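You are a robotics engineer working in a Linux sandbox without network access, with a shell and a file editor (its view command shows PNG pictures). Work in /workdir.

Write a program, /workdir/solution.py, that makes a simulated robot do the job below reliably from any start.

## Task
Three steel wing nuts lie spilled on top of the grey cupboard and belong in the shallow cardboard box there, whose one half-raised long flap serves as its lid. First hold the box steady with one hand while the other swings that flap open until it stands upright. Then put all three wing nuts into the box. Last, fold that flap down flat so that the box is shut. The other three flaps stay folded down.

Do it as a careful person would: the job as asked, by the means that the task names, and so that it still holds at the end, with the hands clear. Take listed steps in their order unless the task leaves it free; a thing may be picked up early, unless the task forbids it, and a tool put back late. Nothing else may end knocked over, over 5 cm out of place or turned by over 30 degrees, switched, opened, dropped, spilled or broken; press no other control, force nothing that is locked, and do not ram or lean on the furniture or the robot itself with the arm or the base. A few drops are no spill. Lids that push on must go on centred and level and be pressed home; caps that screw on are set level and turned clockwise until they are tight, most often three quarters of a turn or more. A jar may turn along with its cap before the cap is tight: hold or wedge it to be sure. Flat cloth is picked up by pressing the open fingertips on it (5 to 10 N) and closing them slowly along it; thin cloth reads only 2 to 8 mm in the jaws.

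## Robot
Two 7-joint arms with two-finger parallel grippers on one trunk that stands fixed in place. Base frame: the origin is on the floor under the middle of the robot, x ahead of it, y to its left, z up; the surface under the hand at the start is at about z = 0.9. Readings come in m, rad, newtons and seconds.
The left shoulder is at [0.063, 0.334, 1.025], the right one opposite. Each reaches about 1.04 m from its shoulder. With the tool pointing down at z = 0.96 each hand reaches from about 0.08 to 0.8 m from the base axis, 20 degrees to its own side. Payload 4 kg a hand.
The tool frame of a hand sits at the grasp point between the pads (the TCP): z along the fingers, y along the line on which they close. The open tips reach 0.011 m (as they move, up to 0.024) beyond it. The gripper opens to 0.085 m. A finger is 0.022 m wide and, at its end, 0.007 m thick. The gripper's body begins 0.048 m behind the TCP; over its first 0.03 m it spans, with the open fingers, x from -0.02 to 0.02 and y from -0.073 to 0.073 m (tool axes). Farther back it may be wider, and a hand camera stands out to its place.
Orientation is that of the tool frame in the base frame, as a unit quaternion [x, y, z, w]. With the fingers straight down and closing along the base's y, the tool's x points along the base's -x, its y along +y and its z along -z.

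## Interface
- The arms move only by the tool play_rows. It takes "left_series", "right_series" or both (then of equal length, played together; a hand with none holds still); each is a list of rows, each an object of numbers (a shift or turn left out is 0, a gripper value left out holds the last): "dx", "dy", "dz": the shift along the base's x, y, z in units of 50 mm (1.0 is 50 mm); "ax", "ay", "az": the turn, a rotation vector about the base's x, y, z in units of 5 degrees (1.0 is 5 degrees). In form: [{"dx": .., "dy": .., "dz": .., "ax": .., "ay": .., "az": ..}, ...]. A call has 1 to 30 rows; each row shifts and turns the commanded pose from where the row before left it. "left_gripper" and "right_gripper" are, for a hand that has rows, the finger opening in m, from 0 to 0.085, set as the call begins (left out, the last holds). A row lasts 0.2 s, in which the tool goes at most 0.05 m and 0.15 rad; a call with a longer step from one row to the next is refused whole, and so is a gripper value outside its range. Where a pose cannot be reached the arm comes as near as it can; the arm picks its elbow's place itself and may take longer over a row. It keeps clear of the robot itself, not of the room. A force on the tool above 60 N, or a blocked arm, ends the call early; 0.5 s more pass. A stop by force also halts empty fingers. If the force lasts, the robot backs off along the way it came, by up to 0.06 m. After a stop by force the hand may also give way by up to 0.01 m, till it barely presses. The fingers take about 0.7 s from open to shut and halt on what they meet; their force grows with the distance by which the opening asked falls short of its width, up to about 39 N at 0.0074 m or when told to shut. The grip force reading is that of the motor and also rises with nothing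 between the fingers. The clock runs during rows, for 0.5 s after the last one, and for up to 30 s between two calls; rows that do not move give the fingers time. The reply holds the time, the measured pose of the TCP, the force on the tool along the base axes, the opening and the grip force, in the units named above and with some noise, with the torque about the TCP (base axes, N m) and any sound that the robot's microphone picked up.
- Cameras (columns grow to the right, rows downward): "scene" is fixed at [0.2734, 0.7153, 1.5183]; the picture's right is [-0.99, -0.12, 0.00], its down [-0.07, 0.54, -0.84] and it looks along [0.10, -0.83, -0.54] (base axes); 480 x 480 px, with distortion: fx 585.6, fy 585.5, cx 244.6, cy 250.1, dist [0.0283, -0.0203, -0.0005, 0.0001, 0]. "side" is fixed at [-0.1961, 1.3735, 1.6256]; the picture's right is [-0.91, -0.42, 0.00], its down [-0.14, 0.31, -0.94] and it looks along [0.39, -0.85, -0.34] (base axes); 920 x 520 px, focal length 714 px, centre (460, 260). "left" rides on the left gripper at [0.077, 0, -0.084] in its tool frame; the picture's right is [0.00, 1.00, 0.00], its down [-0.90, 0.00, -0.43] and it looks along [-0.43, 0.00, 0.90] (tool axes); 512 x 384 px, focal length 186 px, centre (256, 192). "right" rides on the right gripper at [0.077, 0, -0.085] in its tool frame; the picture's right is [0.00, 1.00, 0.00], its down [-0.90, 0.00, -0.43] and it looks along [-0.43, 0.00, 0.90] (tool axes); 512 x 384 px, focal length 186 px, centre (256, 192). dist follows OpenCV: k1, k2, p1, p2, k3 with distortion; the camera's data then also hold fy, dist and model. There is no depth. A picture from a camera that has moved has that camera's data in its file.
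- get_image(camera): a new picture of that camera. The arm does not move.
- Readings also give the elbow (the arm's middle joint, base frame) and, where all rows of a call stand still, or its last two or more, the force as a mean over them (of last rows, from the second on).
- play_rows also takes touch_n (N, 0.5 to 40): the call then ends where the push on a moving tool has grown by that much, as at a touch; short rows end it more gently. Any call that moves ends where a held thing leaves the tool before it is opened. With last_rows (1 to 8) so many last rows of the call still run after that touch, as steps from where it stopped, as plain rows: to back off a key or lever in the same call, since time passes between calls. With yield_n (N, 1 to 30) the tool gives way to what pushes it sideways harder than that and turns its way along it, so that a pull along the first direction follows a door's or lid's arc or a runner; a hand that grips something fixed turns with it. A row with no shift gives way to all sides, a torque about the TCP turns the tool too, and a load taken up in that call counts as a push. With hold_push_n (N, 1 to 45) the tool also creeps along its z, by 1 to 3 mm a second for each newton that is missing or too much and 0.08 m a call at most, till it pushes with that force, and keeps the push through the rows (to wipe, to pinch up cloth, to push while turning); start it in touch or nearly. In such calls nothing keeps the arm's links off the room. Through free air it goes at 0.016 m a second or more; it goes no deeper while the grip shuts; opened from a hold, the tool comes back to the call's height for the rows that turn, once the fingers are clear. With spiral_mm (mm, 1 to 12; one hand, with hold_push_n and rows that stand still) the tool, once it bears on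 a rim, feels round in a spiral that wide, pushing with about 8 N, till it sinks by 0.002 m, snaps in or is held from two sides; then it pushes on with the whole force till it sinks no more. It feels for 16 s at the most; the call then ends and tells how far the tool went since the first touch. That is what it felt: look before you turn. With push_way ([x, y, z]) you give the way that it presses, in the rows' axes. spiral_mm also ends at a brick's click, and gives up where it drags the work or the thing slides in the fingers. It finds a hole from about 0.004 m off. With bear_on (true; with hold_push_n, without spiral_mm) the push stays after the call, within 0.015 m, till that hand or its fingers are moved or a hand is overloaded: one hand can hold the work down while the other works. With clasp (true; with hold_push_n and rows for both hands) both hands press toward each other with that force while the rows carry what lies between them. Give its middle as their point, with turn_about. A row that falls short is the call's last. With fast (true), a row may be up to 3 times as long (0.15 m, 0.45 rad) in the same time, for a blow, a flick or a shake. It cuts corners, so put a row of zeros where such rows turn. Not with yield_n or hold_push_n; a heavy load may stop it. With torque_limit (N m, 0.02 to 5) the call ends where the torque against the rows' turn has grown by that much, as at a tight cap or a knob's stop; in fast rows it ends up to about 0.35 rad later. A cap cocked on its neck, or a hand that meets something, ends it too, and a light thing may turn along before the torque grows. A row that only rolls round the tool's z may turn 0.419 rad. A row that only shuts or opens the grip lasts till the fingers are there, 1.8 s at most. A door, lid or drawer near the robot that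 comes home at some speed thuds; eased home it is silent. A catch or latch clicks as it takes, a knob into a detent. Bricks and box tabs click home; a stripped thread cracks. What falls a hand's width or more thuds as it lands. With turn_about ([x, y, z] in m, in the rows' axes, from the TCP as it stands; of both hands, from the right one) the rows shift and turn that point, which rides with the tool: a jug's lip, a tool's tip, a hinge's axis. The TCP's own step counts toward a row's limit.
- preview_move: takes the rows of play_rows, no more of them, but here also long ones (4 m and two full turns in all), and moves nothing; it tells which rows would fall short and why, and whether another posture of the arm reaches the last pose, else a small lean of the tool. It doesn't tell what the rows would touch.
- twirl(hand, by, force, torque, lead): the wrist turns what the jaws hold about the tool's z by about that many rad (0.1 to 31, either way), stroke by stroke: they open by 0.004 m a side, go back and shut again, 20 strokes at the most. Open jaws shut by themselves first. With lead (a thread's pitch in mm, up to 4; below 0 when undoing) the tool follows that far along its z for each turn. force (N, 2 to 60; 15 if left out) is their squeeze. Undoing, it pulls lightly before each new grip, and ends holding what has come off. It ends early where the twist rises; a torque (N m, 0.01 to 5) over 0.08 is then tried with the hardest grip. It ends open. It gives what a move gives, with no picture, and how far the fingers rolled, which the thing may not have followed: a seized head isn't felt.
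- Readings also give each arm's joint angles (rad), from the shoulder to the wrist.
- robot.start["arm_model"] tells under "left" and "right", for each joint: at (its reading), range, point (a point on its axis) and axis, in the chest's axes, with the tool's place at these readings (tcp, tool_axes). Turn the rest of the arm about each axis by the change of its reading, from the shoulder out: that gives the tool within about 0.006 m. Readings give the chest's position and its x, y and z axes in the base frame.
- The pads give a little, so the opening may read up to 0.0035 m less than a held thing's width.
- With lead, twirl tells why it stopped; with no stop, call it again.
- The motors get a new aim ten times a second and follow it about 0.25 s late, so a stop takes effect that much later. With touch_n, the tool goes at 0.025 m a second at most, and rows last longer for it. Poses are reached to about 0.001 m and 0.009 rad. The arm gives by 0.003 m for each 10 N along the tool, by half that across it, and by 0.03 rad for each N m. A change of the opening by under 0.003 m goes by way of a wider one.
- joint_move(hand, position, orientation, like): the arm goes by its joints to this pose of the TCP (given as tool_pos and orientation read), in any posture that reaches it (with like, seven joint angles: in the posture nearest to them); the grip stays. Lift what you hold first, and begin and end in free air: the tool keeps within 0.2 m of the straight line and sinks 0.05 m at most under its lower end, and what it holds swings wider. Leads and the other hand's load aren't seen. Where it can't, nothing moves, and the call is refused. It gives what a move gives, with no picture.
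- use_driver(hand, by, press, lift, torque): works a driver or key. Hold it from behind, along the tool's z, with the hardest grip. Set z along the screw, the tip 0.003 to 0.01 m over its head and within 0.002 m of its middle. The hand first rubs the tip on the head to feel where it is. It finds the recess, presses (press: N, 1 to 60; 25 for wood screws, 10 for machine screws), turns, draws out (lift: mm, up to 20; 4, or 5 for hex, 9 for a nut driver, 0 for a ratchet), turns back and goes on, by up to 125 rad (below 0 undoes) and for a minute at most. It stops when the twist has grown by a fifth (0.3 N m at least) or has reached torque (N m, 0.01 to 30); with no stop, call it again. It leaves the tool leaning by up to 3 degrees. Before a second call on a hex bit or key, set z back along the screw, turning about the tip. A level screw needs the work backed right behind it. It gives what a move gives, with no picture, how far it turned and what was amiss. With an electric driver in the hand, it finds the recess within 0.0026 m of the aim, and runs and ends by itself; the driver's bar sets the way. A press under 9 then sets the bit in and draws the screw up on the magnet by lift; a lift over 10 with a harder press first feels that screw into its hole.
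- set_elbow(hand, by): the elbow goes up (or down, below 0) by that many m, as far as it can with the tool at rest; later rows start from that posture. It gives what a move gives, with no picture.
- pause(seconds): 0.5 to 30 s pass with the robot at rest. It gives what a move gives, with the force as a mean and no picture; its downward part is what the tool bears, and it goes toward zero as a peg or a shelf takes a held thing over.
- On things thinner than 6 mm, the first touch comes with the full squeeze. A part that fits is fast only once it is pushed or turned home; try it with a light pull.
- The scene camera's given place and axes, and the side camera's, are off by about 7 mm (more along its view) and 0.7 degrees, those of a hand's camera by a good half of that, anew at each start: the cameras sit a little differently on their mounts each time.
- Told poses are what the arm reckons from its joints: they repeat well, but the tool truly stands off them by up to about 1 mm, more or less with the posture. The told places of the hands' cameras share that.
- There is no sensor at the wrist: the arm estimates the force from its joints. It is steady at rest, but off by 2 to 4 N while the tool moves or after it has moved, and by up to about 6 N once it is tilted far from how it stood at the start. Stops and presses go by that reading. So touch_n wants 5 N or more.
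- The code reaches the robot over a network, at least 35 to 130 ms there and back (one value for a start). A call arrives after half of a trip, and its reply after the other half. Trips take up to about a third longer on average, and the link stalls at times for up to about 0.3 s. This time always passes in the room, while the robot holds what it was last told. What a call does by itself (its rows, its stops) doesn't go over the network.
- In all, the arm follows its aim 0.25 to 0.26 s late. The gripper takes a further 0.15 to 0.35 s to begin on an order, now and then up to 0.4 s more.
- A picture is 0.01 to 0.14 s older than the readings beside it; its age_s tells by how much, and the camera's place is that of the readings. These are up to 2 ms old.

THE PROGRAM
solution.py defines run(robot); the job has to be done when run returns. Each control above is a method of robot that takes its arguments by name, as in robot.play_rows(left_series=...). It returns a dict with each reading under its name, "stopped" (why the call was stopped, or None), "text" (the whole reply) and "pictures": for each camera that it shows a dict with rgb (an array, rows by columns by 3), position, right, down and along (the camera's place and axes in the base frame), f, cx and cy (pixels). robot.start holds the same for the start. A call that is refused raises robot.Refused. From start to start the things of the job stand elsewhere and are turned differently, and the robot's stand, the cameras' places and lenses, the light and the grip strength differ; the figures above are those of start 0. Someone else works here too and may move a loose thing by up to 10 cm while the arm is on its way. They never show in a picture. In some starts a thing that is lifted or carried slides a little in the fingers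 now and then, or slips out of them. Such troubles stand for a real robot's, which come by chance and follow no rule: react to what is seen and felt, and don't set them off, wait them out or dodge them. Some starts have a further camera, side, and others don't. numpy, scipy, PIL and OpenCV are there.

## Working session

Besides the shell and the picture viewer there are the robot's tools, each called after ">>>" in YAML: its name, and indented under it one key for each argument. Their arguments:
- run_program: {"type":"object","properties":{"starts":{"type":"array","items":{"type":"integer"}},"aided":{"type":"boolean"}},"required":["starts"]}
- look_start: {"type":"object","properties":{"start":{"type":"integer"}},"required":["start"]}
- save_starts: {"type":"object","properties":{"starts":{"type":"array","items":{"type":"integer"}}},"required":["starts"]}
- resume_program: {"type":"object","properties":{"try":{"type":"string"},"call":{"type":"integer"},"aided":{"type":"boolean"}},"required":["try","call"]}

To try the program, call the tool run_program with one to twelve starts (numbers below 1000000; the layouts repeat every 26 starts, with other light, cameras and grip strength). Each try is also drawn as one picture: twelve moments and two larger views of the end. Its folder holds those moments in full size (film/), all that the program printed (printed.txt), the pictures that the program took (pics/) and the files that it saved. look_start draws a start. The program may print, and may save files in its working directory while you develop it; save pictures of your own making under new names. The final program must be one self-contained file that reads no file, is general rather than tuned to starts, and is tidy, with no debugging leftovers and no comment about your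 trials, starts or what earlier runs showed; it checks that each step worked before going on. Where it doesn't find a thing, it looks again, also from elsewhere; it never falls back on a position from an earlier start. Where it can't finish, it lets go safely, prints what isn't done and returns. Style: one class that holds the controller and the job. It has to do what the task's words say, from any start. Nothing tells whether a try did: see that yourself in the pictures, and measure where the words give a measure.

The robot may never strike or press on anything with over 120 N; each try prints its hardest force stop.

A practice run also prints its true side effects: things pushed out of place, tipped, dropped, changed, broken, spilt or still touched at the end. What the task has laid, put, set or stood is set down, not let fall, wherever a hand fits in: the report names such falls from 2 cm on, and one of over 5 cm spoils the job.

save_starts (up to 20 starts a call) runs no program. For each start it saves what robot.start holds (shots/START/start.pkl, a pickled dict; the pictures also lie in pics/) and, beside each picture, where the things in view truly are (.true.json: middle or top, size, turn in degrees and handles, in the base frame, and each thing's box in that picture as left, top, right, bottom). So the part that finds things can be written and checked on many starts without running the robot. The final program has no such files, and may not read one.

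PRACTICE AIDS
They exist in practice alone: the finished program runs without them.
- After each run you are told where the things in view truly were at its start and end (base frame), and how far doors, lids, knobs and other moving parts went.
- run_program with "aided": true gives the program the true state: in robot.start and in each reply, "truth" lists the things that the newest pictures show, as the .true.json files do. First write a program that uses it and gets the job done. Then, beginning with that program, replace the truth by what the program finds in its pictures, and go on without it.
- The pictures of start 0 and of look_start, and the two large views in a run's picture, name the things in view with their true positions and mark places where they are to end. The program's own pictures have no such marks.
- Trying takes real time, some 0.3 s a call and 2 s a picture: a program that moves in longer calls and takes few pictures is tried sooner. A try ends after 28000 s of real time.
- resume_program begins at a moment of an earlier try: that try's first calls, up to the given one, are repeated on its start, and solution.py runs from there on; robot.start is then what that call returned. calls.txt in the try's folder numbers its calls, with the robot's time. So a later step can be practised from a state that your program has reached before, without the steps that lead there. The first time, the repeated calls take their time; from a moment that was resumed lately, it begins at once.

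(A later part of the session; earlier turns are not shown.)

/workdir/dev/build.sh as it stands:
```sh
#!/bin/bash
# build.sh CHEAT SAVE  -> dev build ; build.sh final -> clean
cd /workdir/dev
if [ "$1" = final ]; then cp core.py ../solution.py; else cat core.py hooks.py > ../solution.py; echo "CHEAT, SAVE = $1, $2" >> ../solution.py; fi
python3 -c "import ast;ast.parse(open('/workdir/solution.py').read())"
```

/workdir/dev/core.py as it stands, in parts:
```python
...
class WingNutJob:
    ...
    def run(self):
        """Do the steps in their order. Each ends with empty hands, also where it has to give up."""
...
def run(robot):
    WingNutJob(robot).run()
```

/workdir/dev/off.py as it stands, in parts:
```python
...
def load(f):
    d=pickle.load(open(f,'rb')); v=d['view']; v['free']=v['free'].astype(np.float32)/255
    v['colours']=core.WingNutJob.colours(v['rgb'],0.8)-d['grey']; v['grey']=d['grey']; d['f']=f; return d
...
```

>>> run_program:
  starts: [104,105,106,107,108,109,110,111,112,113]

```text
start 104: the program ran to its end; ended at 203 s after 114 calls; force stops 0; side effects: none; picture: runs/017_start104/film.png
truly, at the start (base frame, m): sample carton middle [0.56, -0.086, 0.937], turned 90.0 degrees; sample carton front flap middle [0.629, -0.086, 1.011], turned to 45.0 degrees (shut 90.0, open 0.0); wing nut middle [0.405, 0.057, 0.91], turned -99.0 degrees; sample carton top [0.56, -0.086, 0.908], turned 90.0 degrees; wing nut middle [0.388, 0.123, 0.91], turned -59.0 degrees; wing nut middle [0.421, 0.226, 0.91], turned 63.0 degrees; sample carton back flap middle [0.504, -0.086, 0.982], turned to 84.0 degrees (shut 90.0, open 0.0); sample carton left flap middle [0.56, -0.249, 0.972], turned to 89.4 degrees (shut 90.0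, open 0.0); sample carton right flap middle [0.56, 0.077, 0.972], turned to 89.4 degrees (shut 90.0, open 0.0); glue remover spray trigger middle [0.62, 0.235, 1.08], turned to -0.0 degrees (shut 0.0, open 20.0); measuring jug middle [0.43, 0.364, 0.972], turned -90.0 degrees; glue remover spray middle [0.62, 0.204, 1.012], turned -90.0 degrees; lid middle [0.45, 0.544, 1.115], turned -90.0 degrees; gear oil bottle middle [0.45, 0.544, 1.011], turned -90.0 degrees
truly, at the end (base frame, m): sample carton middle [0.561, -0.086, 0.937], turned 90.0 degrees; sample carton front flap middle [0.616, -0.086, 0.977], turned to 90.6 degrees (shut 90.0, open 0.0); wing nut middle [0.611, -0.101, 0.918], turned -86.0 degrees; sample carton top [0.561, -0.086, 0.908], turned 90.0 degrees; wing nut middle [0.596, -0.149, 0.918], turned -12.0 degrees; wing nut middle [0.606, -0.052, 0.918], turned 2.0 degrees; measuring jug middle [0.43, 0.364, 0.972], turned -90.0 degrees; lid middle [0.45, 0.544, 1.115], turned -90.0 degrees; gear oil bottle middle [0.45, 0.544, 1.011], turned -90.0 degrees; sample carton left flap middle [0.561, -0.249, 0.972], turned to 90.0 degrees (shut 90.0, open 0.0); glue remover spray trigger middle [0.62, 0.235, 1.08], turned to -0.0 degrees (shut 0.0, open 20.0); sample carton back flap middle [0.505, -0.086, 0.977], turned to 90.4 degrees (shut 90.0, open 0.0); glue remover spray middle [0.62, 0.204, 1.012], turned -90.0 degrees; sample carton right flap middle [0.561, 0.077, 0.972], turned to 90.0 degrees (shut 90.0, open 0.0)
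truly, parts that move: sample carton front flap turns from 90 (shut) to 0 (open) degrees: 45 at the start, -4.4 to 90.6 on the way, 90.6 at the end; sample carton back flap turns from 90 (shut) to 0 (open) degrees: 84 at the start, 84 to 90.6 on the way, 90.4 at the end; sample carton left flap turns from 90 (shut) to 0 (open) degrees: 89.4 at the start, 89.4 to 90.1 on the way, 90 at the end; sample carton right flap turns from 90 (shut) to 0 (open) degrees: 89.4 at the start, 89.4 to 90.1 on the way, 90 at the end; glue remover spray trigger turns from 0 (shut) to 20 (open) degrees: -0 at the start, -0 to -0 on the way, -0 at the end

start 105: the program ran to its end; ended at 282 s after 163 calls; force stops 0; side effects: none; picture: runs/017_start105/film.png
truly, at the start (base frame, m): sample carton middle [0.56, -0.148, 0.937], turned 90.0 degrees; sample carton front flap middle [0.629, -0.148, 1.011], turned to 45.0 degrees (shut 90.0, open 0.0); wing nut middle [0.427, -0.152, 0.91], turned 92.0 degrees; sample carton top [0.56, -0.148, 0.908], turned 90.0 degrees; wing nut middle [0.492, 0.119, 0.91], turned 168.0 degrees; wing nut middle [0.394, 0.081, 0.91], turned 61.0 degrees; sample carton back flap middle [0.504, -0.148, 0.982], turned to 84.0 degrees (shut 90.0, open 0.0); sample carton left flap middle [0.56, -0.311, 0.972], turned to 89.4 degrees (shut 90.0, open 0.0); glue remover spray trigger middle [0.62, 0.173, 1.08], turned to -0.0 degrees (shut 0.0, open 20.0); measuring jug middle [0.43, 0.303, 0.972], turned -90.0 degrees; sample carton right flap middle [0.56, 0.015, 0.972], turned to 89.4 degrees (shut 90.0, open 0.0); glue remover spray middle [0.62, 0.143, 1.012], turned -90.0 degrees; gear oil bottle middle [0.45, 0.482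, 1.011], turned -90.0 degrees
truly, at the end (base frame, m): sample carton middle [0.56, -0.148, 0.937], turned 90.0 degrees; sample carton front flap middle [0.615, -0.147, 0.977], turned to 90.6 degrees (shut 90.0, open 0.0); wing nut middle [0.606, -0.131, 0.918], turned 93.0 degrees; sample carton top [0.56, -0.148, 0.908], turned 90.0 degrees; wing nut middle [0.605, -0.184, 0.918], turned -91.0 degrees; wing nut middle [0.595, -0.082, 0.913], turned -172.0 degrees; measuring jug middle [0.43, 0.303, 0.972], turned -90.0 degrees; gear oil bottle middle [0.45, 0.482, 1.011], turned -90.0 degrees; sample carton left flap middle [0.56, -0.311, 0.972], turned to 90.0 degrees (shut 90.0, open 0.0); sample carton back flap middle [0.504, -0.148, 0.977], turned to 90.4 degrees (shut 90.0, open 0.0); glue remover spray trigger middle [0.62, 0.173, 1.08], turned to -0.0 degrees (shut 0.0, open 20.0); funnel middle [0.63, 0.402, 0.962], turned -90.0 degrees; glue remover spray middle [0.62, 0.143, 1.012], turned -90.0 degrees
truly, parts that move: sample carton front flap turns from 90 (shut) to 0 (open) degrees: 45 at the start, -0.8 to 90.6 on the way, 90.6 at the end; sample carton back flap turns from 90 (shut) to 0 (open) degrees: 84 at the start, 84 to 90.6 on the way, 90.4 at the end; sample carton left flap turns from 90 (shut) to 0 (open) degrees: 89.4 at the start, 89.4 to 90.1 on the way, 90 at the end; glue remover spray trigger turns from 0 (shut) to 20 (open) degrees: -0 at the start, -0 to -0 on the way, -0 at the end; sample carton right flap turns from 90 (shut) to 0 (open) degrees: 89.4 at the start, 89.4 to 90.1 on the way, 90 at the end

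start 106: the program ran to its end; ended at 204 s after 116 calls; force stops 0; side effects: none; picture: runs/017_start106/film.png
truly, at the start (base frame, m): sample carton middle [0.612, -0.125, 0.937], turned 85.0 degrees; sample carton front flap middle [0.681, -0.131, 1.011], turned to 45.0 degrees (shut 90.0, open 0.0); wing nut middle [0.389, -0.189, 0.91], turned -59.0 degrees; wing nut middle [0.357, -0.093, 0.91], turned 103.0 degrees; wing nut middle [0.345, 0.188, 0.91], turned -138.0 degrees; sample carton back flap middle [0.557, -0.12, 0.982], turned to 84.0 degrees (shut 90.0, open 0.0); sample carton left flap middle [0.598, -0.287, 0.972], turned to 89.4 degrees (shut 90.0, open 0.0); glue remover spray trigger middle [0.62, 0.197, 1.08], turned to -0.0 degrees (shut 0.0, open 20.0); sample carton right flap middle [0.626, 0.038, 0.972], turned to 89.4 degrees (shut 90.0, open 0.0); glue remover spray middle [0.62, 0.167, 1.012], turned -90.0 degrees; measuring jug middle [0.43, 0.327, 0.972], turned -90.0 degrees
truly, at the end (base frame, m): sample carton middle [0.612, -0.125, 0.937], turned 85.0 degrees; sample carton front flap middle [0.668, -0.13, 0.977], turned to 90.6 degrees (shut 90.0, open 0.0); wing nut middle [0.659, -0.133, 0.918], turned -5.0 degrees; wing nut middle [0.656, -0.168, 0.918], turned 174.0 degrees; wing nut middle [0.663, -0.097, 0.918], turned 175.0 degrees; lid middle [0.45, 0.506, 1.115], turned -90.0 degrees; measuring jug middle [0.43, 0.327, 0.972], turned -90.0 degrees; gear oil bottle middle [0.45, 0.506, 1.011], turned -90.0 degrees; glue remover spray trigger middle [0.62, 0.197, 1.08], turned to -0.0 degrees (shut 0.0, open 20.0); sample carton left flap middle [0.598, -0.288, 0.972], turned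 to 90.0 degrees (shut 90.0, open 0.0); sample carton back flap middle [0.557, -0.12, 0.977], turned to 90.4 degrees (shut 90.0, open 0.0); glue remover spray middle [0.62, 0.167, 1.012], turned -90.0 degrees
truly, parts that move: sample carton front flap turns from 90 (shut) to 0 (open) degrees: 45 at the start, -0.1 to 90.6 on the way, 90.6 at the end; sample carton back flap turns from 90 (shut) to 0 (open) degrees: 84 at the start, 84 to 90.6 on the way, 90.4 at the end; sample carton left flap turns from 90 (shut) to 0 (open) degrees: 89.4 at the start, 89.4 to 90.1 on the way, 90 at the end; glue remover spray trigger turns from 0 (shut) to 20 (open) degrees: -0 at the start, -0 to -0 on the way, -0 at the end; sample carton right flap turns from 90 (shut) to 0 (open) degrees: 89.4 at the start, 89.4 to 90.1 on the way, 90 at the end

start 107: the program ran to its end; ended at 191 s after 115 calls; force stops 0; side effects: none; picture: runs/017_start107/film.png
truly, at the start (base frame, m): sample carton middle [0.518, -0.05, 0.937], turned 90.0 degrees; sample carton front flap middle [0.587, -0.05, 1.011], turned to 45.0 degrees (shut 90.0, open 0.0); wing nut middle [0.309, -0.036, 0.91], turned -127.0 degrees; sample carton top [0.518, -0.05, 0.908], turned 90.0 degrees; wing nut middle [0.359, -0.152, 0.91], turned 28.0 degrees; wing nut middle [0.352, 0.02, 0.91], turned 98.0 degrees; sample carton right flap middle [0.518, 0.113, 0.972], turned to 89.4 degrees (shut 90.0, open 0.0); sample carton back flap middle [0.462, -0.05, 0.982], turned to 84.0 degrees (shut 90.0, open 0.0); glue remover spray trigger middle [0.578, 0.271, 1.08], turned to -0.0 degrees (shut 0.0, open 20.0); sample carton left flap middle [0.518, -0.213, 0.972], turned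 to 89.4 degrees (shut 90.0, open 0.0); glue remover spray middle [0.578, 0.241, 1.012], turned -90.0 degrees; measuring jug middle [0.388, 0.401, 0.972], turned -90.0 degrees
truly, at the end (base frame, m): sample carton middle [0.517, -0.05, 0.937], turned 90.0 degrees; sample carton front flap middle [0.573, -0.05, 0.977], turned to 90.6 degrees (shut 90.0, open 0.0); wing nut middle [0.567, -0.019, 0.918], turned -141.0 degrees; sample carton top [0.517, -0.05, 0.908], turned 90.0 degrees; wing nut middle [0.566, -0.086, 0.918], turned 8.0 degrees; wing nut middle [0.55, 0.006, 0.918], turned 91.0 degrees; measuring jug middle [0.388, 0.401, 0.972], turned -90.0 degrees; lid middle [0.408, 0.58, 1.115], turned -90.0 degrees; gear oil bottle middle [0.408, 0.58, 1.011], turned -90.0 degrees; sample carton left flap middle [0.518, -0.213, 0.972], turned to 90.0 degrees (shut 90.0, open 0.0); glue remover spray middle [0.578, 0.241, 1.012], turned -90.0 degrees; sample carton right flap middle [0.517, 0.113, 0.972], turned to 90.0 degrees (shut 90.0, open 0.0); sample carton back flap middle [0.462, -0.05, 0.977], turned to 90.4 degrees (shut 90.0, open 0.0); funnel middle [0.588, 0.5, 0.962], turned -90.0 degrees
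truly, parts that move: sample carton front flap turns from 90 (shut) to 0 (open) degrees: 45 at the start, -2.1 to 90.6 on the way, 90.6 at the end; sample carton right flap turns from 90 (shut) to 0 (open) degrees: 89.4 at the start, 89.4 to 90.2 on the way, 90 at the end; sample carton back flap turns from 90 (shut) to 0 (open) degrees: 84 at the start, 84 to 90.6 on the way, 90.4 at the end; glue remover spray trigger turns from 0 (shut) to 20 (open) degrees: -0 at the start, -0 to -0 on the way, -0 at the end; sample carton left flap turns from 90 (shut) to 0 (open) degrees: 89.4 at the start, 89.4 to 90.2 on the way, 90 at the end

start 108: the program ran to its end; ended at 201 s after 115 calls; force stops 0; side effects: none; picture: runs/017_start108/film.png
truly, at the start (base frame, m): sample carton middle [0.56, -0.105, 0.937], turned 90.0 degrees; sample carton front flap middle [0.629, -0.105, 1.011], turned to 45.0 degrees (shut 90.0, open 0.0); wing nut middle [0.417, -0.083, 0.91], turned 93.0 degrees; wing nut middle [0.453, 0.132, 0.91], turned -170.0 degrees; wing nut middle [0.472, 0.214, 0.91], turned 78.0 degrees; sample carton back flap middle [0.504, -0.105, 0.982], turned to 84.0 degrees (shut 90.0, open 0.0); glue remover spray trigger middle [0.62, 0.215, 1.08], turned to -0.0 degrees (shut 0.0, open 20.0); sample carton right flap middle [0.56, 0.058, 0.972], turned to 89.4 degrees (shut 90.0, open 0.0); measuring jug middle [0.43, 0.345, 0.972], turned -90.0 degrees; sample carton left flap middle [0.56, -0.268, 0.972], turned to 89.4 degrees (shut 90.0, open 0.0); glue remover spray middle [0.62, 0.185, 1.012], turned -90.0 degrees; lid middle [0.45, 0.525, 1.115], turned -90.0 degrees; gear oil bottle middle [0.45, 0.525,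 1.011], turned -90.0 degrees
truly, at the end (base frame, m): sample carton middle [0.56, -0.105, 0.937], turned 90.0 degrees; sample carton front flap middle [0.615, -0.105, 0.977], turned to 90.6 degrees (shut 90.0, open 0.0); wing nut middle [0.59, -0.045, 0.918], turned 90.0 degrees; sample carton top [0.56, -0.105, 0.908], turned 90.0 degrees; wing nut middle [0.61, -0.084, 0.918], turned 91.0 degrees; wing nut middle [0.609, -0.142, 0.918], turned -180.0 degrees; lid middle [0.45, 0.525, 1.115], turned -90.0 degrees; measuring jug middle [0.43, 0.345, 0.972], turned -90.0 degrees; gear oil bottle middle [0.45, 0.525, 1.011], turned -90.0 degrees; sample carton left flap middle [0.56, -0.268, 0.972], turned to 90.0 degrees (shut 90.0, open 0.0); glue remover spray trigger middle [0.62, 0.215, 1.08], turned to -0.0 degrees (shut 0.0, open 20.0); sample carton back flap middle [0.504, -0.105, 0.977], turned to 90.4 degrees (shut 90.0, open 0.0); glue remover spray middle [0.62, 0.185, 1.012], turned -90.0 degrees
truly, parts that move: sample carton front flap turns from 90 (shut) to 0 (open) degrees: 45 at the start, -0.3 to 90.6 on the way, 90.6 at the end; sample carton back flap turns from 90 (shut) to 0 (open) degrees: 84 at the start, 84 to 90.6 on the way, 90.4 at the end; glue remover spray trigger turns from 0 (shut) to 20 (open) degrees: -0 at the start, -0 to -0 on the way, -0 at the end; sample carton right flap turns from 90 (shut) to 0 (open) degrees: 89.4 at the start, 89.4 to 90.1 on the way, 90 at the end; sample carton left flap turns from 90 (shut) to 0 (open) degrees: 89.4 at the start, 89.4 to 90.1 on the way, 90 at the end

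start 109: the program ran to its end; ended at 199 s after 114 calls; force stops 0; side effects: none; picture: runs/017_start109/film.png
truly, at the start (base frame, m): sample carton middle [0.579, -0.054, 0.937], turned 93.0 degrees; sample carton front flap middle [0.648, -0.05, 1.011], turned to 45.0 degrees (shut 90.0, open 0.0); wing nut middle [0.387, -0.058, 0.91], turned 28.0 degrees; sample carton top [0.579, -0.054, 0.908], turned 93.0 degrees; wing nut middle [0.432, 0.217, 0.91], turned 70.0 degrees; wing nut middle [0.419, 0.093, 0.91], turned 177.0 degrees; sample carton back flap middle [0.523, -0.057, 0.982], turned to 84.0 degrees (shut 90.0, open 0.0); sample carton right flap middle [0.57, 0.109, 0.972], turned to 89.4 degrees (shut 90.0, open 0.0); sample carton left flap middle [0.588, -0.217, 0.972], turned to 89.4 degrees (shut 90.0, open 0.0); glue remover spray trigger middle [0.629, 0.271, 1.08], turned to -0.0 degrees (shut 0.0, open 20.0); glue remover spray middle [0.629, 0.24, 1.012], turned -90.0 degrees; measuring jug middle [0.439, 0.4, 0.972], turned -90.0 degrees
truly, at the end (base frame, m): sample carton middle [0.579, -0.053, 0.937], turned 93.0 degrees; sample carton front flap middle [0.634, -0.05, 0.977], turned to 90.6 degrees (shut 90.0, open 0.0); wing nut middle [0.624, -0.016, 0.918], turned 1.0 degrees; sample carton top [0.579, -0.053, 0.908], turned 93.0 degrees; wing nut middle [0.625, -0.055, 0.918], turned 2.0 degrees; wing nut middle [0.628, -0.089, 0.918], turned -177.0 degrees; measuring jug middle [0.439, 0.4, 0.972], turned -90.0 degrees; lid middle [0.459, 0.58, 1.115], turned -90.0 degrees; gear oil bottle middle [0.459, 0.58, 1.011], turned -90.0 degrees; glue remover spray trigger middle [0.629,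 0.271, 1.08], turned to -0.0 degrees (shut 0.0, open 20.0); sample carton left flap middle [0.588, -0.216, 0.972], turned to 90.0 degrees (shut 90.0, open 0.0); glue remover spray middle [0.629, 0.24, 1.012], turned -90.0 degrees; sample carton back flap middle [0.524, -0.056, 0.977], turned to 90.3 degrees (shut 90.0, open 0.0); sample carton right flap middle [0.57, 0.11, 0.972], turned to 90.0 degrees (shut 90.0, open 0.0)
truly, parts that move: sample carton front flap turns from 90 (shut) to 0 (open) degrees: 45 at the start, -1.1 to 90.6 on the way, 90.6 at the end; sample carton back flap turns from 90 (shut) to 0 (open) degrees: 84 at the start, 84 to 90.6 on the way, 90.3 at the end; sample carton right flap turns from 90 (shut) to 0 (open) degrees: 89.4 at the start, 89.4 to 90.1 on the way, 90 at the end; sample carton left flap turns from 90 (shut) to 0 (open) degrees: 89.4 at the start, 89.4 to 90.1 on the way, 90 at the end; glue remover spray trigger turns from 0 (shut) to 20 (open) degrees: -0 at the start, -0 to -0 on the way, -0 at the end

start 110: the program ran to its end; ended at 200 s after 116 calls; force stops 0; side effects: none; picture: runs/017_start110/film.png
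truly, at the start (base frame, m): sample carton middle [0.56, -0.156, 0.937], turned 90.0 degrees; sample carton front flap middle [0.629, -0.156, 1.011], turned to 45.0 degrees (shut 90.0, open 0.0); wing nut middle [0.384, -0.257, 0.91], turned 166.0 degrees; wing nut middle [0.323, 0.067, 0.91], turned 111.0 degrees; wing nut middle [0.32, -0.217, 0.91], turned -83.0 degrees; sample carton right flap middle [0.56, 0.007, 0.972], turned to 89.4 degrees (shut 90.0, open 0.0); glue remover spray trigger middle [0.62, 0.164, 1.08], turned to -0.0 degrees (shut 0.0, open 20.0); glue remover spray middle [0.62, 0.134, 1.012], turned -90.0 degrees; measuring jug middle [0.43, 0.294, 0.972], turned -90.0 degrees; sample carton back flap middle [0.504, -0.156, 0.982], turned to 84.0 degrees (shut 90.0, open 0.0); sample carton left flap middle [0.56, -0.319, 0.972], turned to 89.4 degrees (shut 90.0, open 0.0); lid middle [0.45, 0.474, 1.115], turned -90.0 degrees
truly, at the end (base frame, m): sample carton middle [0.56, -0.155, 0.937], turned 90.0 degrees; sample carton front flap middle [0.616, -0.155, 0.977], turned to 90.6 degrees (shut 90.0, open 0.0); wing nut middle [0.594, -0.157, 0.918], turned 179.0 degrees; wing nut middle [0.608, -0.122, 0.918], turned 178.0 degrees; wing nut middle [0.608, -0.192, 0.918], turned 0.0 degrees; lid middle [0.45, 0.474, 1.115], turned -90.0 degrees; measuring jug middle [0.43, 0.294, 0.972], turned -90.0 degrees; gear oil bottle middle [0.45, 0.474, 1.011], turned -90.0 degrees; sample carton left flap middle [0.56, -0.318, 0.972], turned to 90.0 degrees (shut 90.0, open 0.0); sample carton back flap middle [0.505, -0.155, 0.977], turned to 90.4 degrees (shut 90.0, open 0.0); glue remover spray trigger middle [0.62, 0.164, 1.08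], turned to -0.0 degrees (shut 0.0, open 20.0); funnel middle [0.63, 0.394, 0.962], turned -90.0 degrees
truly, parts that move: sample carton front flap turns from 90 (shut) to 0 (open) degrees: 45 at the start, -0.9 to 90.6 on the way, 90.6 at the end; sample carton right flap turns from 90 (shut) to 0 (open) degrees: 89.4 at the start, 89.4 to 90.1 on the way, 90 at the end; glue remover spray trigger turns from 0 (shut) to 20 (open) degrees: -0 at the start, -0 to -0 on the way, -0 at the end; sample carton back flap turns from 90 (shut) to 0 (open) degrees: 84 at the start, 84 to 90.6 on the way, 90.4 at the end; sample carton left flap turns from 90 (shut) to 0 (open) degrees: 89.4 at the start, 89.4 to 90.1 on the way, 90 at the end

start 111: the program ran to its end; ended at 220 s after 117 calls; force stops 0; side effects: none; picture: runs/017_start111/film.png
truly, at the start (base frame, m): sample carton middle [0.61, -0.166, 0.937], turned 90.0 degrees; sample carton front flap middle [0.679, -0.166, 1.011], turned to 45.0 degrees (shut 90.0, open 0.0); wing nut middle [0.44, -0.113, 0.91], turned -54.0 degrees; sample carton top [0.61, -0.166, 0.908], turned 90.0 degrees; wing nut middle [0.363, 0.096, 0.91], turned -47.0 degrees; wing nut middle [0.524, 0.139, 0.91], turned -54.0 degrees; measuring jug middle [0.48, 0.284, 0.972], turned -90.0 degrees; sample carton back flap middle [0.554, -0.166, 0.982], turned to 84.0 degrees (shut 90.0, open 0.0); sample carton right flap middle [0.61, -0.003, 0.972], turned to 89.4 degrees (shut 90.0, open 0.0); glue remover spray trigger middle [0.67, 0.155, 1.08], turned to -0.0 degrees (shut 0.0, open 20.0); glue remover spray middle [0.67, 0.124, 1.012], turned -90.0 degrees; sample carton left flap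 middle [0.61, -0.329, 0.972], turned to 89.4 degrees (shut 90.0, open 0.0); lid middle [0.5, 0.464, 1.115], turned -90.0 degrees; gear oil bottle middle [0.5, 0.464, 1.011], turned -90.0 degrees
truly, at the end (base frame, m): sample carton middle [0.61, -0.166, 0.937], turned 90.0 degrees; sample carton front flap middle [0.666, -0.166, 0.977], turned to 90.6 degrees (shut 90.0, open 0.0); wing nut middle [0.658, -0.202, 0.918], turned 0.0 degrees; sample carton top [0.61, -0.166, 0.908], turned 90.0 degrees; wing nut middle [0.659, -0.13, 0.918], turned 1.0 degrees; wing nut middle [0.661, -0.167, 0.918], turned -179.0 degrees; lid middle [0.5, 0.464, 1.115], turned -90.0 degrees; measuring jug middle [0.48, 0.284, 0.972], turned -90.0 degrees; gear oil bottle middle [0.5, 0.464, 1.011], turned -90.0 degrees; sample carton back flap middle [0.555, -0.166, 0.977], turned to 90.4 degrees (shut 90.0, open 0.0); sample carton left flap middle [0.611, -0.329, 0.972], turned to 90.0 degrees (shut 90.0, open 0.0); glue remover spray trigger middle [0.67, 0.155, 1.08], turned to -0.0 degrees (shut 0.0, open 20.0)
truly, parts that move: sample carton front flap turns from 90 (shut) to 0 (open) degrees: 45 at the start, -1.7 to 90.6 on the way, 90.6 at the end; sample carton back flap turns from 90 (shut) to 0 (open) degrees: 84 at the start, 84 to 90.6 on the way, 90.4 at the end; sample carton right flap turns from 90 (shut) to 0 (open) degrees: 89.4 at the start, 89.4 to 90 on the way, 90 at the end; glue remover spray trigger turns from 0 (shut) to 20 (open) degrees: -0 at the start, -0 to -0 on the way, -0 at the end; sample carton left flap turns from 90 (shut) to 0 (open) degrees: 89.4 at the start, 89.4 to 90 on the way, 90 at the end

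start 112: the program ran to its end; ended at 196 s after 113 calls; force stops 0; side effects: none; picture: runs/017_start112/film.png
truly, at the start (base frame, m): sample carton middle [0.606, -0.087, 0.937], turned 91.0 degrees; sample carton front flap middle [0.675, -0.086, 1.011], turned to 45.0 degrees (shut 90.0, open 0.0); wing nut middle [0.394, -0.019, 0.91], turned 62.0 degrees; sample carton top [0.606, -0.087, 0.908], turned 91.0 degrees; wing nut middle [0.381, 0.119, 0.91], turned 51.0 degrees; wing nut middle [0.372, 0.258, 0.91], turned -155.0 degrees; sample carton back flap middle [0.55, -0.087, 0.982], turned to 84.0 degrees (shut 90.0, open 0.0); sample carton right flap middle [0.605, 0.076, 0.972], turned to 89.4 degrees (shut 90.0, open 0.0); glue remover spray trigger middle [0.621, 0.271, 1.08], turned to -0.0 degrees (shut 0.0, open 20.0); glue remover spray middle [0.621, 0.241, 1.012], turned -90.0 degrees; sample carton left flap middle [0.608, -0.25, 0.972], turned to 89.4 degrees (shut 90.0, open 0.0); measuring jug middle [0.431, 0.401, 0.972], turned -90.0 degrees
truly, at the end (base frame, m): sample carton middle [0.606, -0.087, 0.937], turned 90.0 degrees; sample carton front flap middle [0.662, -0.086, 0.977], turned to 90.6 degrees (shut 90.0, open 0.0); wing nut middle [0.653, -0.089, 0.918], turned 179.0 degrees; sample carton top [0.606, -0.087, 0.908], turned 90.0 degrees; wing nut middle [0.654, -0.124, 0.918], turned 1.0 degrees; wing nut middle [0.64, -0.052, 0.918], turned -180.0 degrees; measuring jug middle [0.431, 0.401, 0.972], turned -90.0 degrees; lid middle [0.451, 0.58, 1.115], turned -90.0 degrees; glue remover spray trigger middle [0.621, 0.271, 1.08], turned to -0.0 degrees (shut 0.0, open 20.0);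 gear oil bottle middle [0.451, 0.58, 1.011], turned -90.0 degrees; sample carton left flap middle [0.608, -0.25, 0.972], turned to 90.0 degrees (shut 90.0, open 0.0); glue remover spray middle [0.621, 0.241, 1.012], turned -90.0 degrees; sample carton back flap middle [0.551, -0.087, 0.977], turned to 90.3 degrees (shut 90.0, open 0.0)
truly, parts that move: sample carton front flap turns from 90 (shut) to 0 (open) degrees: 45 at the start, -0.7 to 90.6 on the way, 90.6 at the end; sample carton back flap turns from 90 (shut) to 0 (open) degrees: 84 at the start, 84 to 90.6 on the way, 90.3 at the end; sample carton right flap turns from 90 (shut) to 0 (open) degrees: 89.4 at the start, 89.4 to 90.1 on the way, 90 at the end; glue remover spray trigger turns from 0 (shut) to 20 (open) degrees: -0 at the start, -0 to -0 on the way, -0 at the end; sample carton left flap turns from 90 (shut) to 0 (open) degrees: 89.4 at the start, 89.4 to 90.1 on the way, 90 at the end

start 113: the program ran to its end; ended at 249 s after 138 calls; force stops 0; side effects: none; picture: runs/017_start113/film.png
truly, at the start (base frame, m): sample carton middle [0.528, -0.182, 0.937], turned 85.0 degrees; sample carton front flap middle [0.597, -0.188, 1.011], turned to 45.0 degrees (shut 90.0, open 0.0); wing nut middle [0.338, -0.076, 0.91], turned 58.0 degrees; sample carton top [0.528, -0.182, 0.908], turned 85.0 degrees; wing nut middle [0.359, -0.225, 0.91], turned -11.0 degrees; wing nut middle [0.517, 0.158, 0.91], turned 55.0 degrees; sample carton back flap middle [0.473, -0.177, 0.982], turned to 84.0 degrees (shut 90.0, open 0.0); sample carton right flap middle [0.543, -0.019, 0.972], turned to 89.4 degrees (shut 90.0, open 0.0); sample carton left flap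 middle [0.513, -0.344, 0.972], turned to 89.4 degrees (shut 90.0, open 0.0); glue remover spray trigger middle [0.62, 0.182, 1.08], turned to -0.0 degrees (shut 0.0, open 20.0); glue remover spray middle [0.62, 0.152, 1.012], turned -90.0 degrees; measuring jug middle [0.43, 0.312, 0.972], turned -90.0 degrees; lid middle [0.45, 0.491, 1.115], turned -90.0 degrees
truly, at the end (base frame, m): sample carton middle [0.529, -0.182, 0.937], turned 85.0 degrees; sample carton front flap middle [0.584, -0.187, 0.977], turned to 90.6 degrees (shut 90.0, open 0.0); wing nut middle [0.568, -0.188, 0.918], turned 175.0 degrees; sample carton top [0.529, -0.182, 0.908], turned 85.0 degrees; wing nut middle [0.579, -0.153, 0.918], turned -5.0 degrees; wing nut middle [0.572, -0.228, 0.918], turned -8.0 degrees; lid middle [0.45, 0.491, 1.115], turned -90.0 degrees; measuring jug middle [0.43, 0.312, 0.972], turned -90.0 degrees; gear oil bottle middle [0.45, 0.491, 1.011], turned -90.0 degrees; sample carton left flap middle [0.514, -0.345, 0.972], turned to 90.0 degrees (shut 90.0, open 0.0); sample carton back flap middle [0.473, -0.177, 0.977], turned to 90.4 degrees (shut 90.0, open 0.0); glue remover spray trigger middle [0.62, 0.182, 1.08], turned to -0.0 degrees (shut 0.0, open 20.0); glue remover spray middle [0.62, 0.152, 1.012], turned -90.0 degrees; funnel middle [0.63, 0.411, 0.962], turned -90.0 degrees
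truly, parts that move: sample carton front flap turns from 90 (shut) to 0 (open) degrees: 45 at the start, -1.6 to 90.6 on the way, 90.6 at the end; sample carton back flap turns from 90 (shut) to 0 (open) degrees: 84 at the start, 84 to 90.6 on the way, 90.4 at the end; sample carton right flap turns from 90 (shut) to 0 (open) degrees: 89.4 at the start, 89.4 to 90.1 on the way, 90 at the end; sample carton left flap turns from 90 (shut) to 0 (open) degrees: 89.4 at the start, 89.4 to 90.1 on the way, 90 at the end; glue remover spray trigger turns from 0 (shut) to 20 (open) degrees: -0 at the start, -0 to -0 on the way, -0 at the end
```

```bash
cd /workdir; for d in runs/017_*; do echo "$d: printed=[$(cat $d/printed.txt)] calls=$(wc -l < $d/calls.txt)"; done; ls runs/017_start105 runs/017_start105/film
```

```text
runs/017_start104: printed=[] calls=114
runs/017_start105: printed=[] calls=163
runs/017_start106: printed=[] calls=116
runs/017_start107: printed=[] calls=115
runs/017_start108: printed=[] calls=115
runs/017_start109: printed=[] calls=114
runs/017_start110: printed=[] calls=116
runs/017_start111: printed=[] calls=117
runs/017_start112: printed=[] calls=113
runs/017_start113: printed=[] calls=138
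runs/017_start105:
calls.txt
film
film.png
pics
printed.txt
solution.py

runs/017_start105/film:
00_0s.png
01_19s.png
02_40s.png
03_56s.png
04_75s.png
05_95s.png
06_119s.png
07_142s.png
08_167s.png
09_203s.png
10_238s.png
11_282s.png
```

View /workdir/runs/017_start105/film.png

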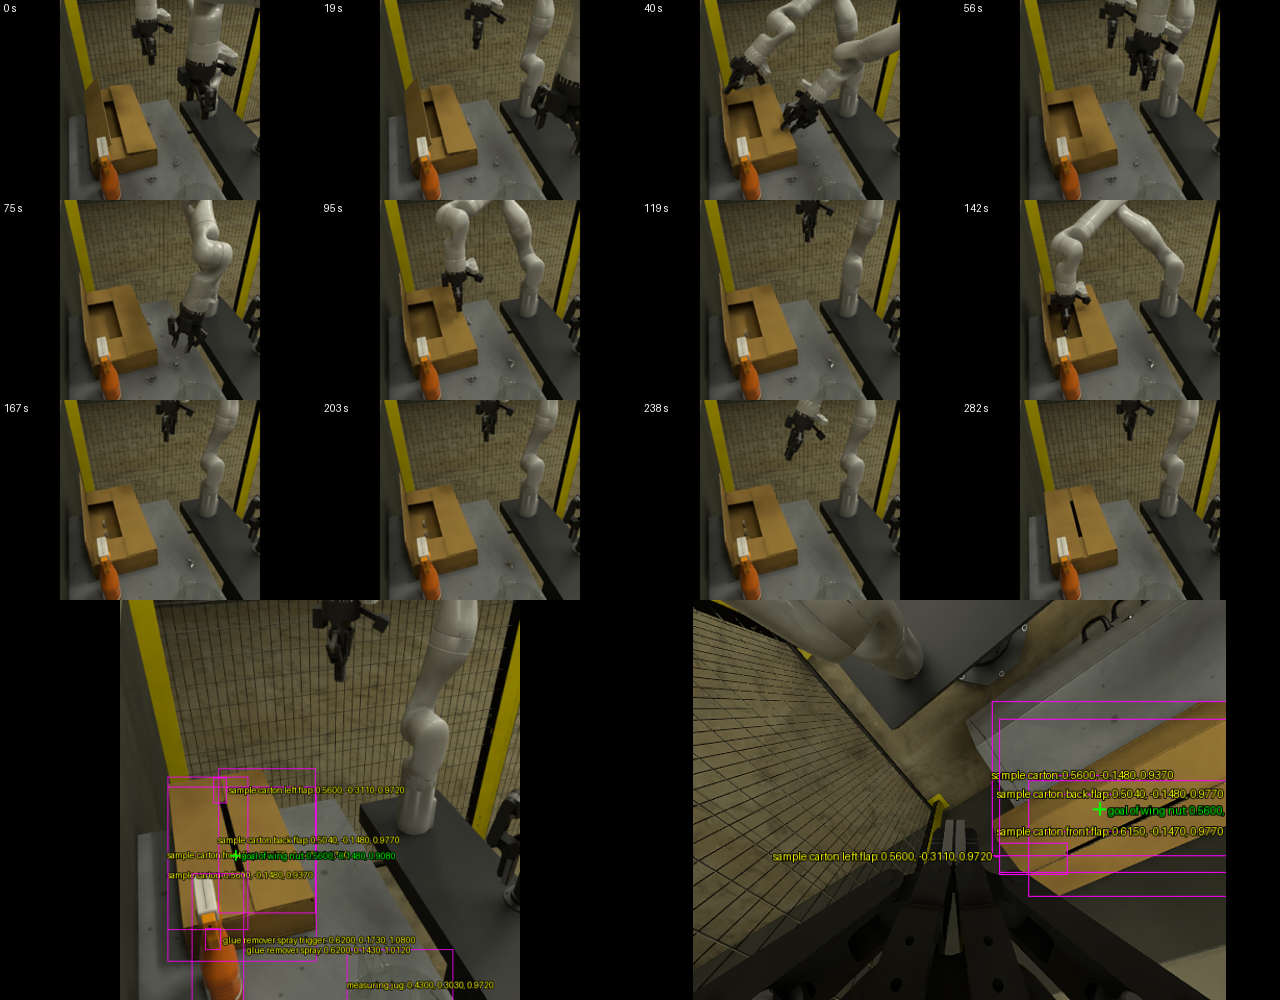

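View /workdir/runs/017_start113/film.png

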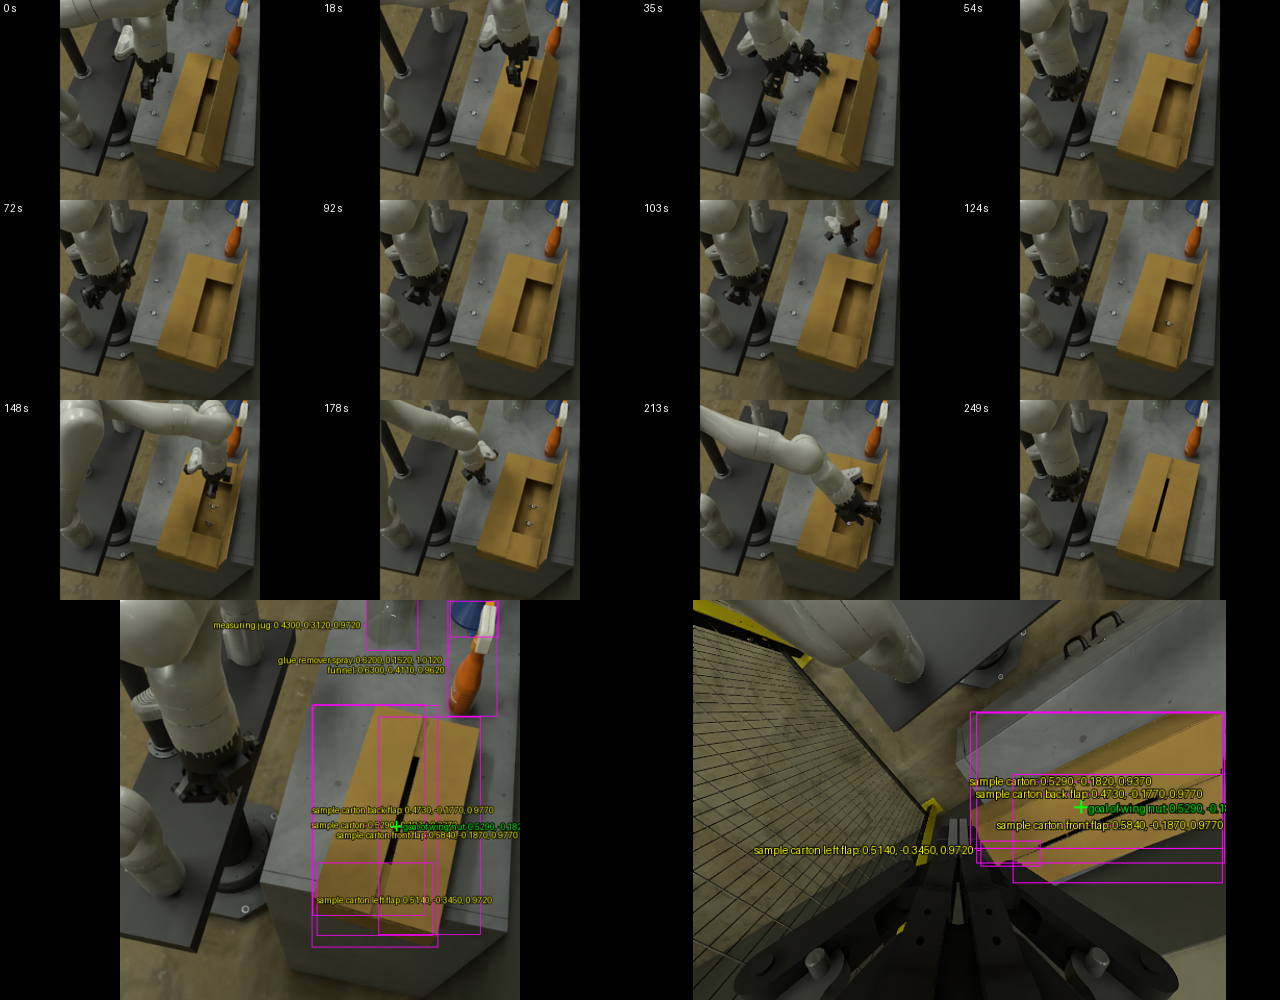

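```bash
cd /workdir; for s in 105 113; do echo == $s; ls runs/017_start$s/pics | grep png | tr '\n' ' '; echo; awk '{printf "%s:%s%s ", $1,$2,substr($4,1,1)}' runs/017_start$s/calls.txt; echo; done; cat runs/017_start105/pics/$(ls runs/017_start105/pics | grep json | sed -n 20p) | head -c 600
```

```text
== 105
000_left.png 000_right.png 000_scene.png 000_side.png 005_left.png 006_right.png 009_left.png 010_right.png 012_left.png 014_left.png 015_right.png 019_right.png 032_right.png 034_right.png 042_left.png 043_right.png 045_left.png 046_right.png 048_left.png 051_left.png 052_right.png 056_right.png 068_right.png 072_right.png 080_right.png 088_right.png 092_right.png 101_right.png 108_right.png 113_left.png 114_right.png 117_left.png 118_right.png 120_left.png 122_left.png 123_right.png 128_right.png 140_left.png 141_right.png 143_left.png 144_right.png 146_left.png 148_left.png 149_right.png 153_right.png 161_right.png 168_right.png 173_right.png 175_right.png 184_right.png 186_right.png 193_right.png 195_right.png 
1:2.3p 2:6.9j 3:9.9p 4:10.0g 5:10.0g 6:12.4p 7:12.4g 8:12.5g 9:14.1p 10:14.2g 11:16.5p 12:16.6g 13:16.7g 14:19.0p 15:23.4p 16:23.5g 17:25.6p 18:28.4p 19:30.0p 20:32.1p 21:34.3p 22:36.6p 23:40.1p 24:41.5p 25:43.2p 26:43.3g 27:45.1p 28:45.2g 29:46.6p 30:50.7p 31:53.0j 32:56.2p 33:56.2g 34:56.3g 35:58.7p 36:58.7g 37:58.8g 38:60.4p 39:60.5g 40:62.8p 41:62.9g 42:63.0g 43:67.9p 44:71.7p 45:71.8g 46:75.3p 47:76.7p 48:78.7p 49:80.7p 50:82.0p 51:83.1p 52:85.4p 53:88.2p 54:88.3g 55:92.1p 56:94.5p 57:94.6g 58:96.9p 59:98.1p 60:100.0p 61:102.2p 62:103.4p 63:105.3p 64:105.3g 65:107.3p 66:110.1p 67:112.1p 68:113.7p 69:114.6p 70:114.7g 71:119.2p 72:124.1p 73:124.2g 74:125.5p 75:127.4p 76:129.6p 77:131.7p 78:132.9p 79:137.4p 80:137.5g 81:139.5p 82:142.3p 83:144.2p 84:145.8p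 85:146.8p 86:146.9g 87:150.0p 88:152.7j 89:155.5p 90:155.6g 91:155.7g 92:158.0p 93:158.1g 94:158.2g 95:159.9p 96:160.0g 97:162.4p 98:162.5g 99:162.6g 100:167.2p 101:169.4j 102:173.4p 103:173.4g 104:175.7p 105:176.8p 106:179.0p 107:181.0p 108:182.1p 109:184.5p 110:185.6p 111:189.6p 112:192.7p 113:192.8g 114:192.8g 115:194.6p 116:194.7g 117:194.7g 118:196.5p 119:196.6g 120:198.2p 121:198.2g 122:198.3g 123:202.9p 124:206.9p 125:206.9g 126:210.3p 127:211.3p 128:214.0p 129:216.2p 130:217.4p 131:220.6p 132:220.7g 133:222.7p 134:225.5p 135:227.4p 136:229.2p 137:230.5p 138:230.6g 139:234.0p 140:236.2j 141:238.3p 142:238.4g 143:240.2p 144:240.3g 145:244.2p 146:248.1p 147:248.9p 148:250.9p 149:254.9p 150:256.1p 151:259.8p 152:259.8g 153:261.6p 154:261.7g 155:263.8p 156:267.7p 157:273.5p 158:275.0p 159:277.7p 160:277.8g 161:279.6p 162:279.6g 163:281.9p 
== 113
000_left.png 000_right.png 000_scene.png 000_side.png 007_left.png 008_right.png 010_left.png 011_right.png 014_left.png 016_left.png 017_right.png 021_right.png 034_right.png 037_right.png 044_left.png 045_right.png 047_left.png 048_right.png 051_left.png 053_left.png 054_right.png 058_right.png 071_left.png 080_left.png 088_left.png 093_right.png 102_right.png 109_right.png 112_left.png 113_right.png 116_left.png 117_right.png 119_left.png 121_left.png 122_right.png 126_right.png 134_right.png 141_right.png 145_right.png 147_right.png 157_right.png 159_right.png 166_right.png 168_right.png 
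1:3.4p 2:6.0j 3:10.2j 4:12.6p 5:12.9g 6:13.1g 7:14.9p 8:15.1g 9:15.2g 10:17.7p 11:17.8g 12:20.2p 13:20.4g 14:20.5g 15:23.0p 16:26.8p 17:26.9g 18:28.4p 19:31.5p 20:33.1p 21:35.2p 22:37.5p 23:39.4p 24:43.1p 25:44.3p 26:46.4p 27:46.5g 28:48.4p 29:48.5g 30:50.0p 31:53.6p 32:55.8j 33:59.0p 34:59.2g 35:59.3g 36:61.8p 37:61.9g 38:62.0g 39:64.5p 40:64.6g 41:67.0p 42:67.2g 43:67.3g 44:72.5p 45:75.7p 46:75.8g 47:78.2p 48:79.4p 49:81.4p 50:83.5p 51:84.7p 52:87.0p 53:88.2p 54:92.0p 55:95.9p 56:96.0g 57:97.4p 58:98.7p 59:100.9p 60:103.2p 61:104.4p 62:107.8p 63:108.0g 64:110.1p 65:112.9p 66:115.4p 67:117.2p 68:118.8p 69:118.9g 70:123.6p 71:126.1j 72:128.4p 73:128.5g 74:129.9p 75:131.2p 76:133.5p 77:135.7p 78:136.9p 79:139.1p 80:139.2g 81:141.3p 82:144.1p 83:146.2p 84:148.0p 85:149.0p 86:149.2g 87:152.8p 88:155.0p 89:155.2g 90:155.3g 91:157.7p 92:157.9g 93:158.1g 94:160.4p 95:160.6g 96:163.0p 97:163.2g 98:163.3g 99:167.3p 100:170.9p 101:171.1g 102:172.5p 103:173.7p 104:176.0p 105:178.0p 106:179.3p 107:185.1p 108:185.3g 109:187.4p 110:190.5p 111:192.5p 112:194.1p 113:195.6p 114:195.8g 115:199.5p 116:201.8p 117:202.0g 118:203.8p 119:204.0g 120:207.8p 121:212.6p 122:213.5p 123:215.8p 124:219.8p 125:221.0p 126:224.7p 127:224.8g 128:227.4p 129:227.6g 130:230.5p 131:234.4p 132:240.2p 133:242.4p 134:245.1p 135:245.3g 136:247.1p 137:247.3g 138:249.2p 
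{"position": [0.2761, 0.2337, 1.2773], "right": [-0.3417, 0.9396, -0.02], "down": [0.8069, 0.3042, 0.5065], "along": [0.482, 0.157, -0.8621], "f": 185.9, "cx": 256.0, "cy": 192.0, "age_s": 0.053}
```

```bash
cd /workdir; python3 - <<'E'
import cv2, json, numpy as np
def top(run,name,x0=0.26,x1=0.60,y0=-0.32,y1=0.26,st=0.001):
    im=cv2.imread(f'runs/{run}/pics/{name}.png'); j=json.load(open(f'runs/{run}/pics/{name}.json'))
    xs=np.arange(x1,x0,-st); ys=np.arange(y1,y0,-st)
    P=np.dstack([*np.meshgrid(xs,ys,indexing='ij'),np.full((len(xs),len(ys)),0.909)])
    L=(P-j['position'])@np.array([j['right'],j['down'],j['along']]).T
    px=(j['f']*L[...,:2]/np.maximum(L[...,2:],.005)+[j['cx']-.5,j['cy']-.5]).astype(np.float32)
    o=cv2.remap(im,px,None,cv2.INTER_LINEAR); o=cv2.convertScaleAbs(o,alpha=1.5)
    cv2.putText(o,run[4:]+' '+name,(5,16),0,.55,(0,255,255),1); return o
a=[top('017_start105',n) for n in ('052_right','123_right','149_right')]
b=[top('017_start113',n) for n in ('054_right','122_right','058_right')]
cv2.imwrite('/tmp/cmp.png',np.hstack([np.vstack(a),np.vstack(b)]))
E
```

```text
(no output)
```

View /tmp/cmp.png

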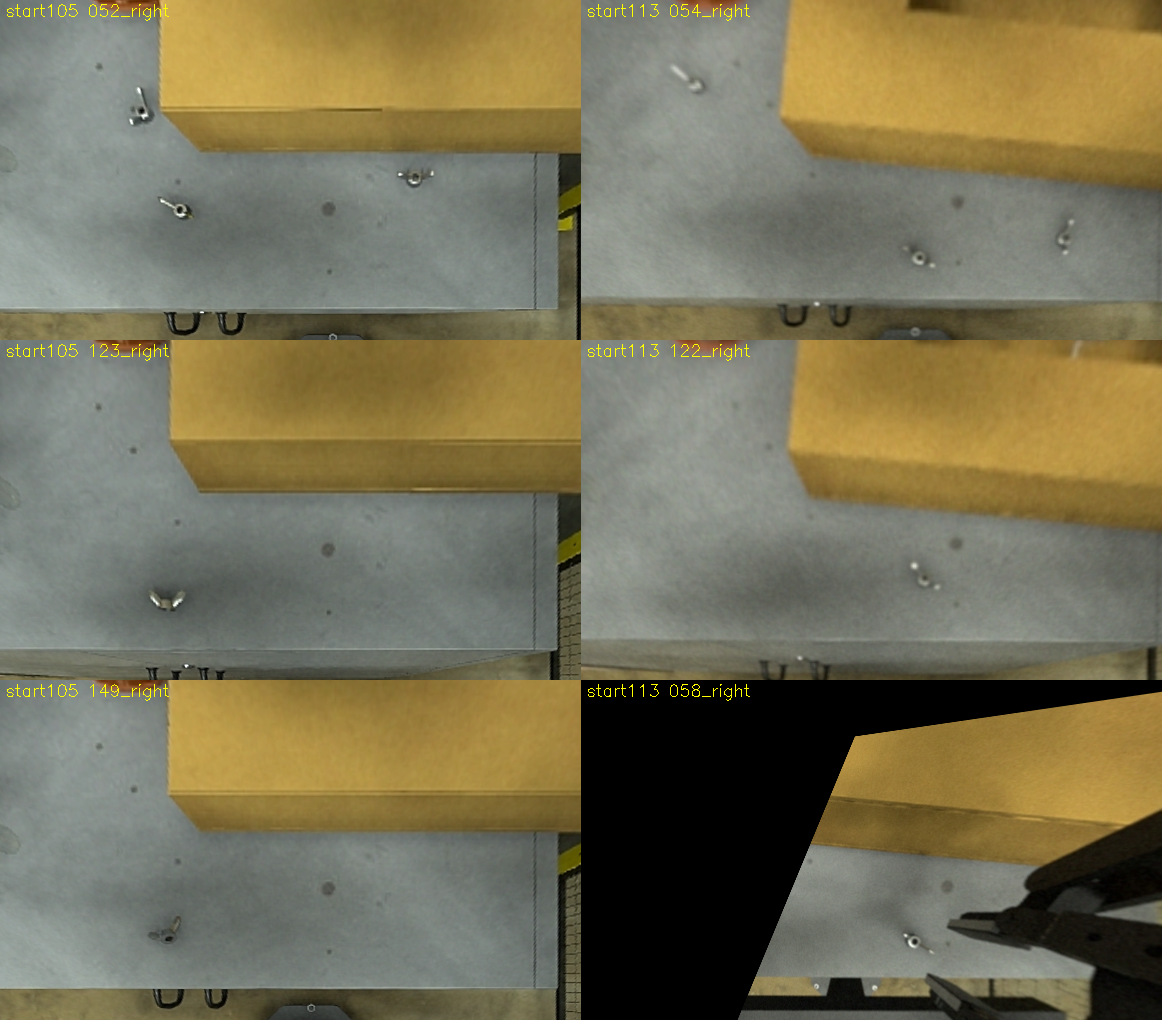

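```bash
cd /workdir/dev; cp core.py core_final_v1.py; ./build.sh 0 0
```

```text
(no output)
```

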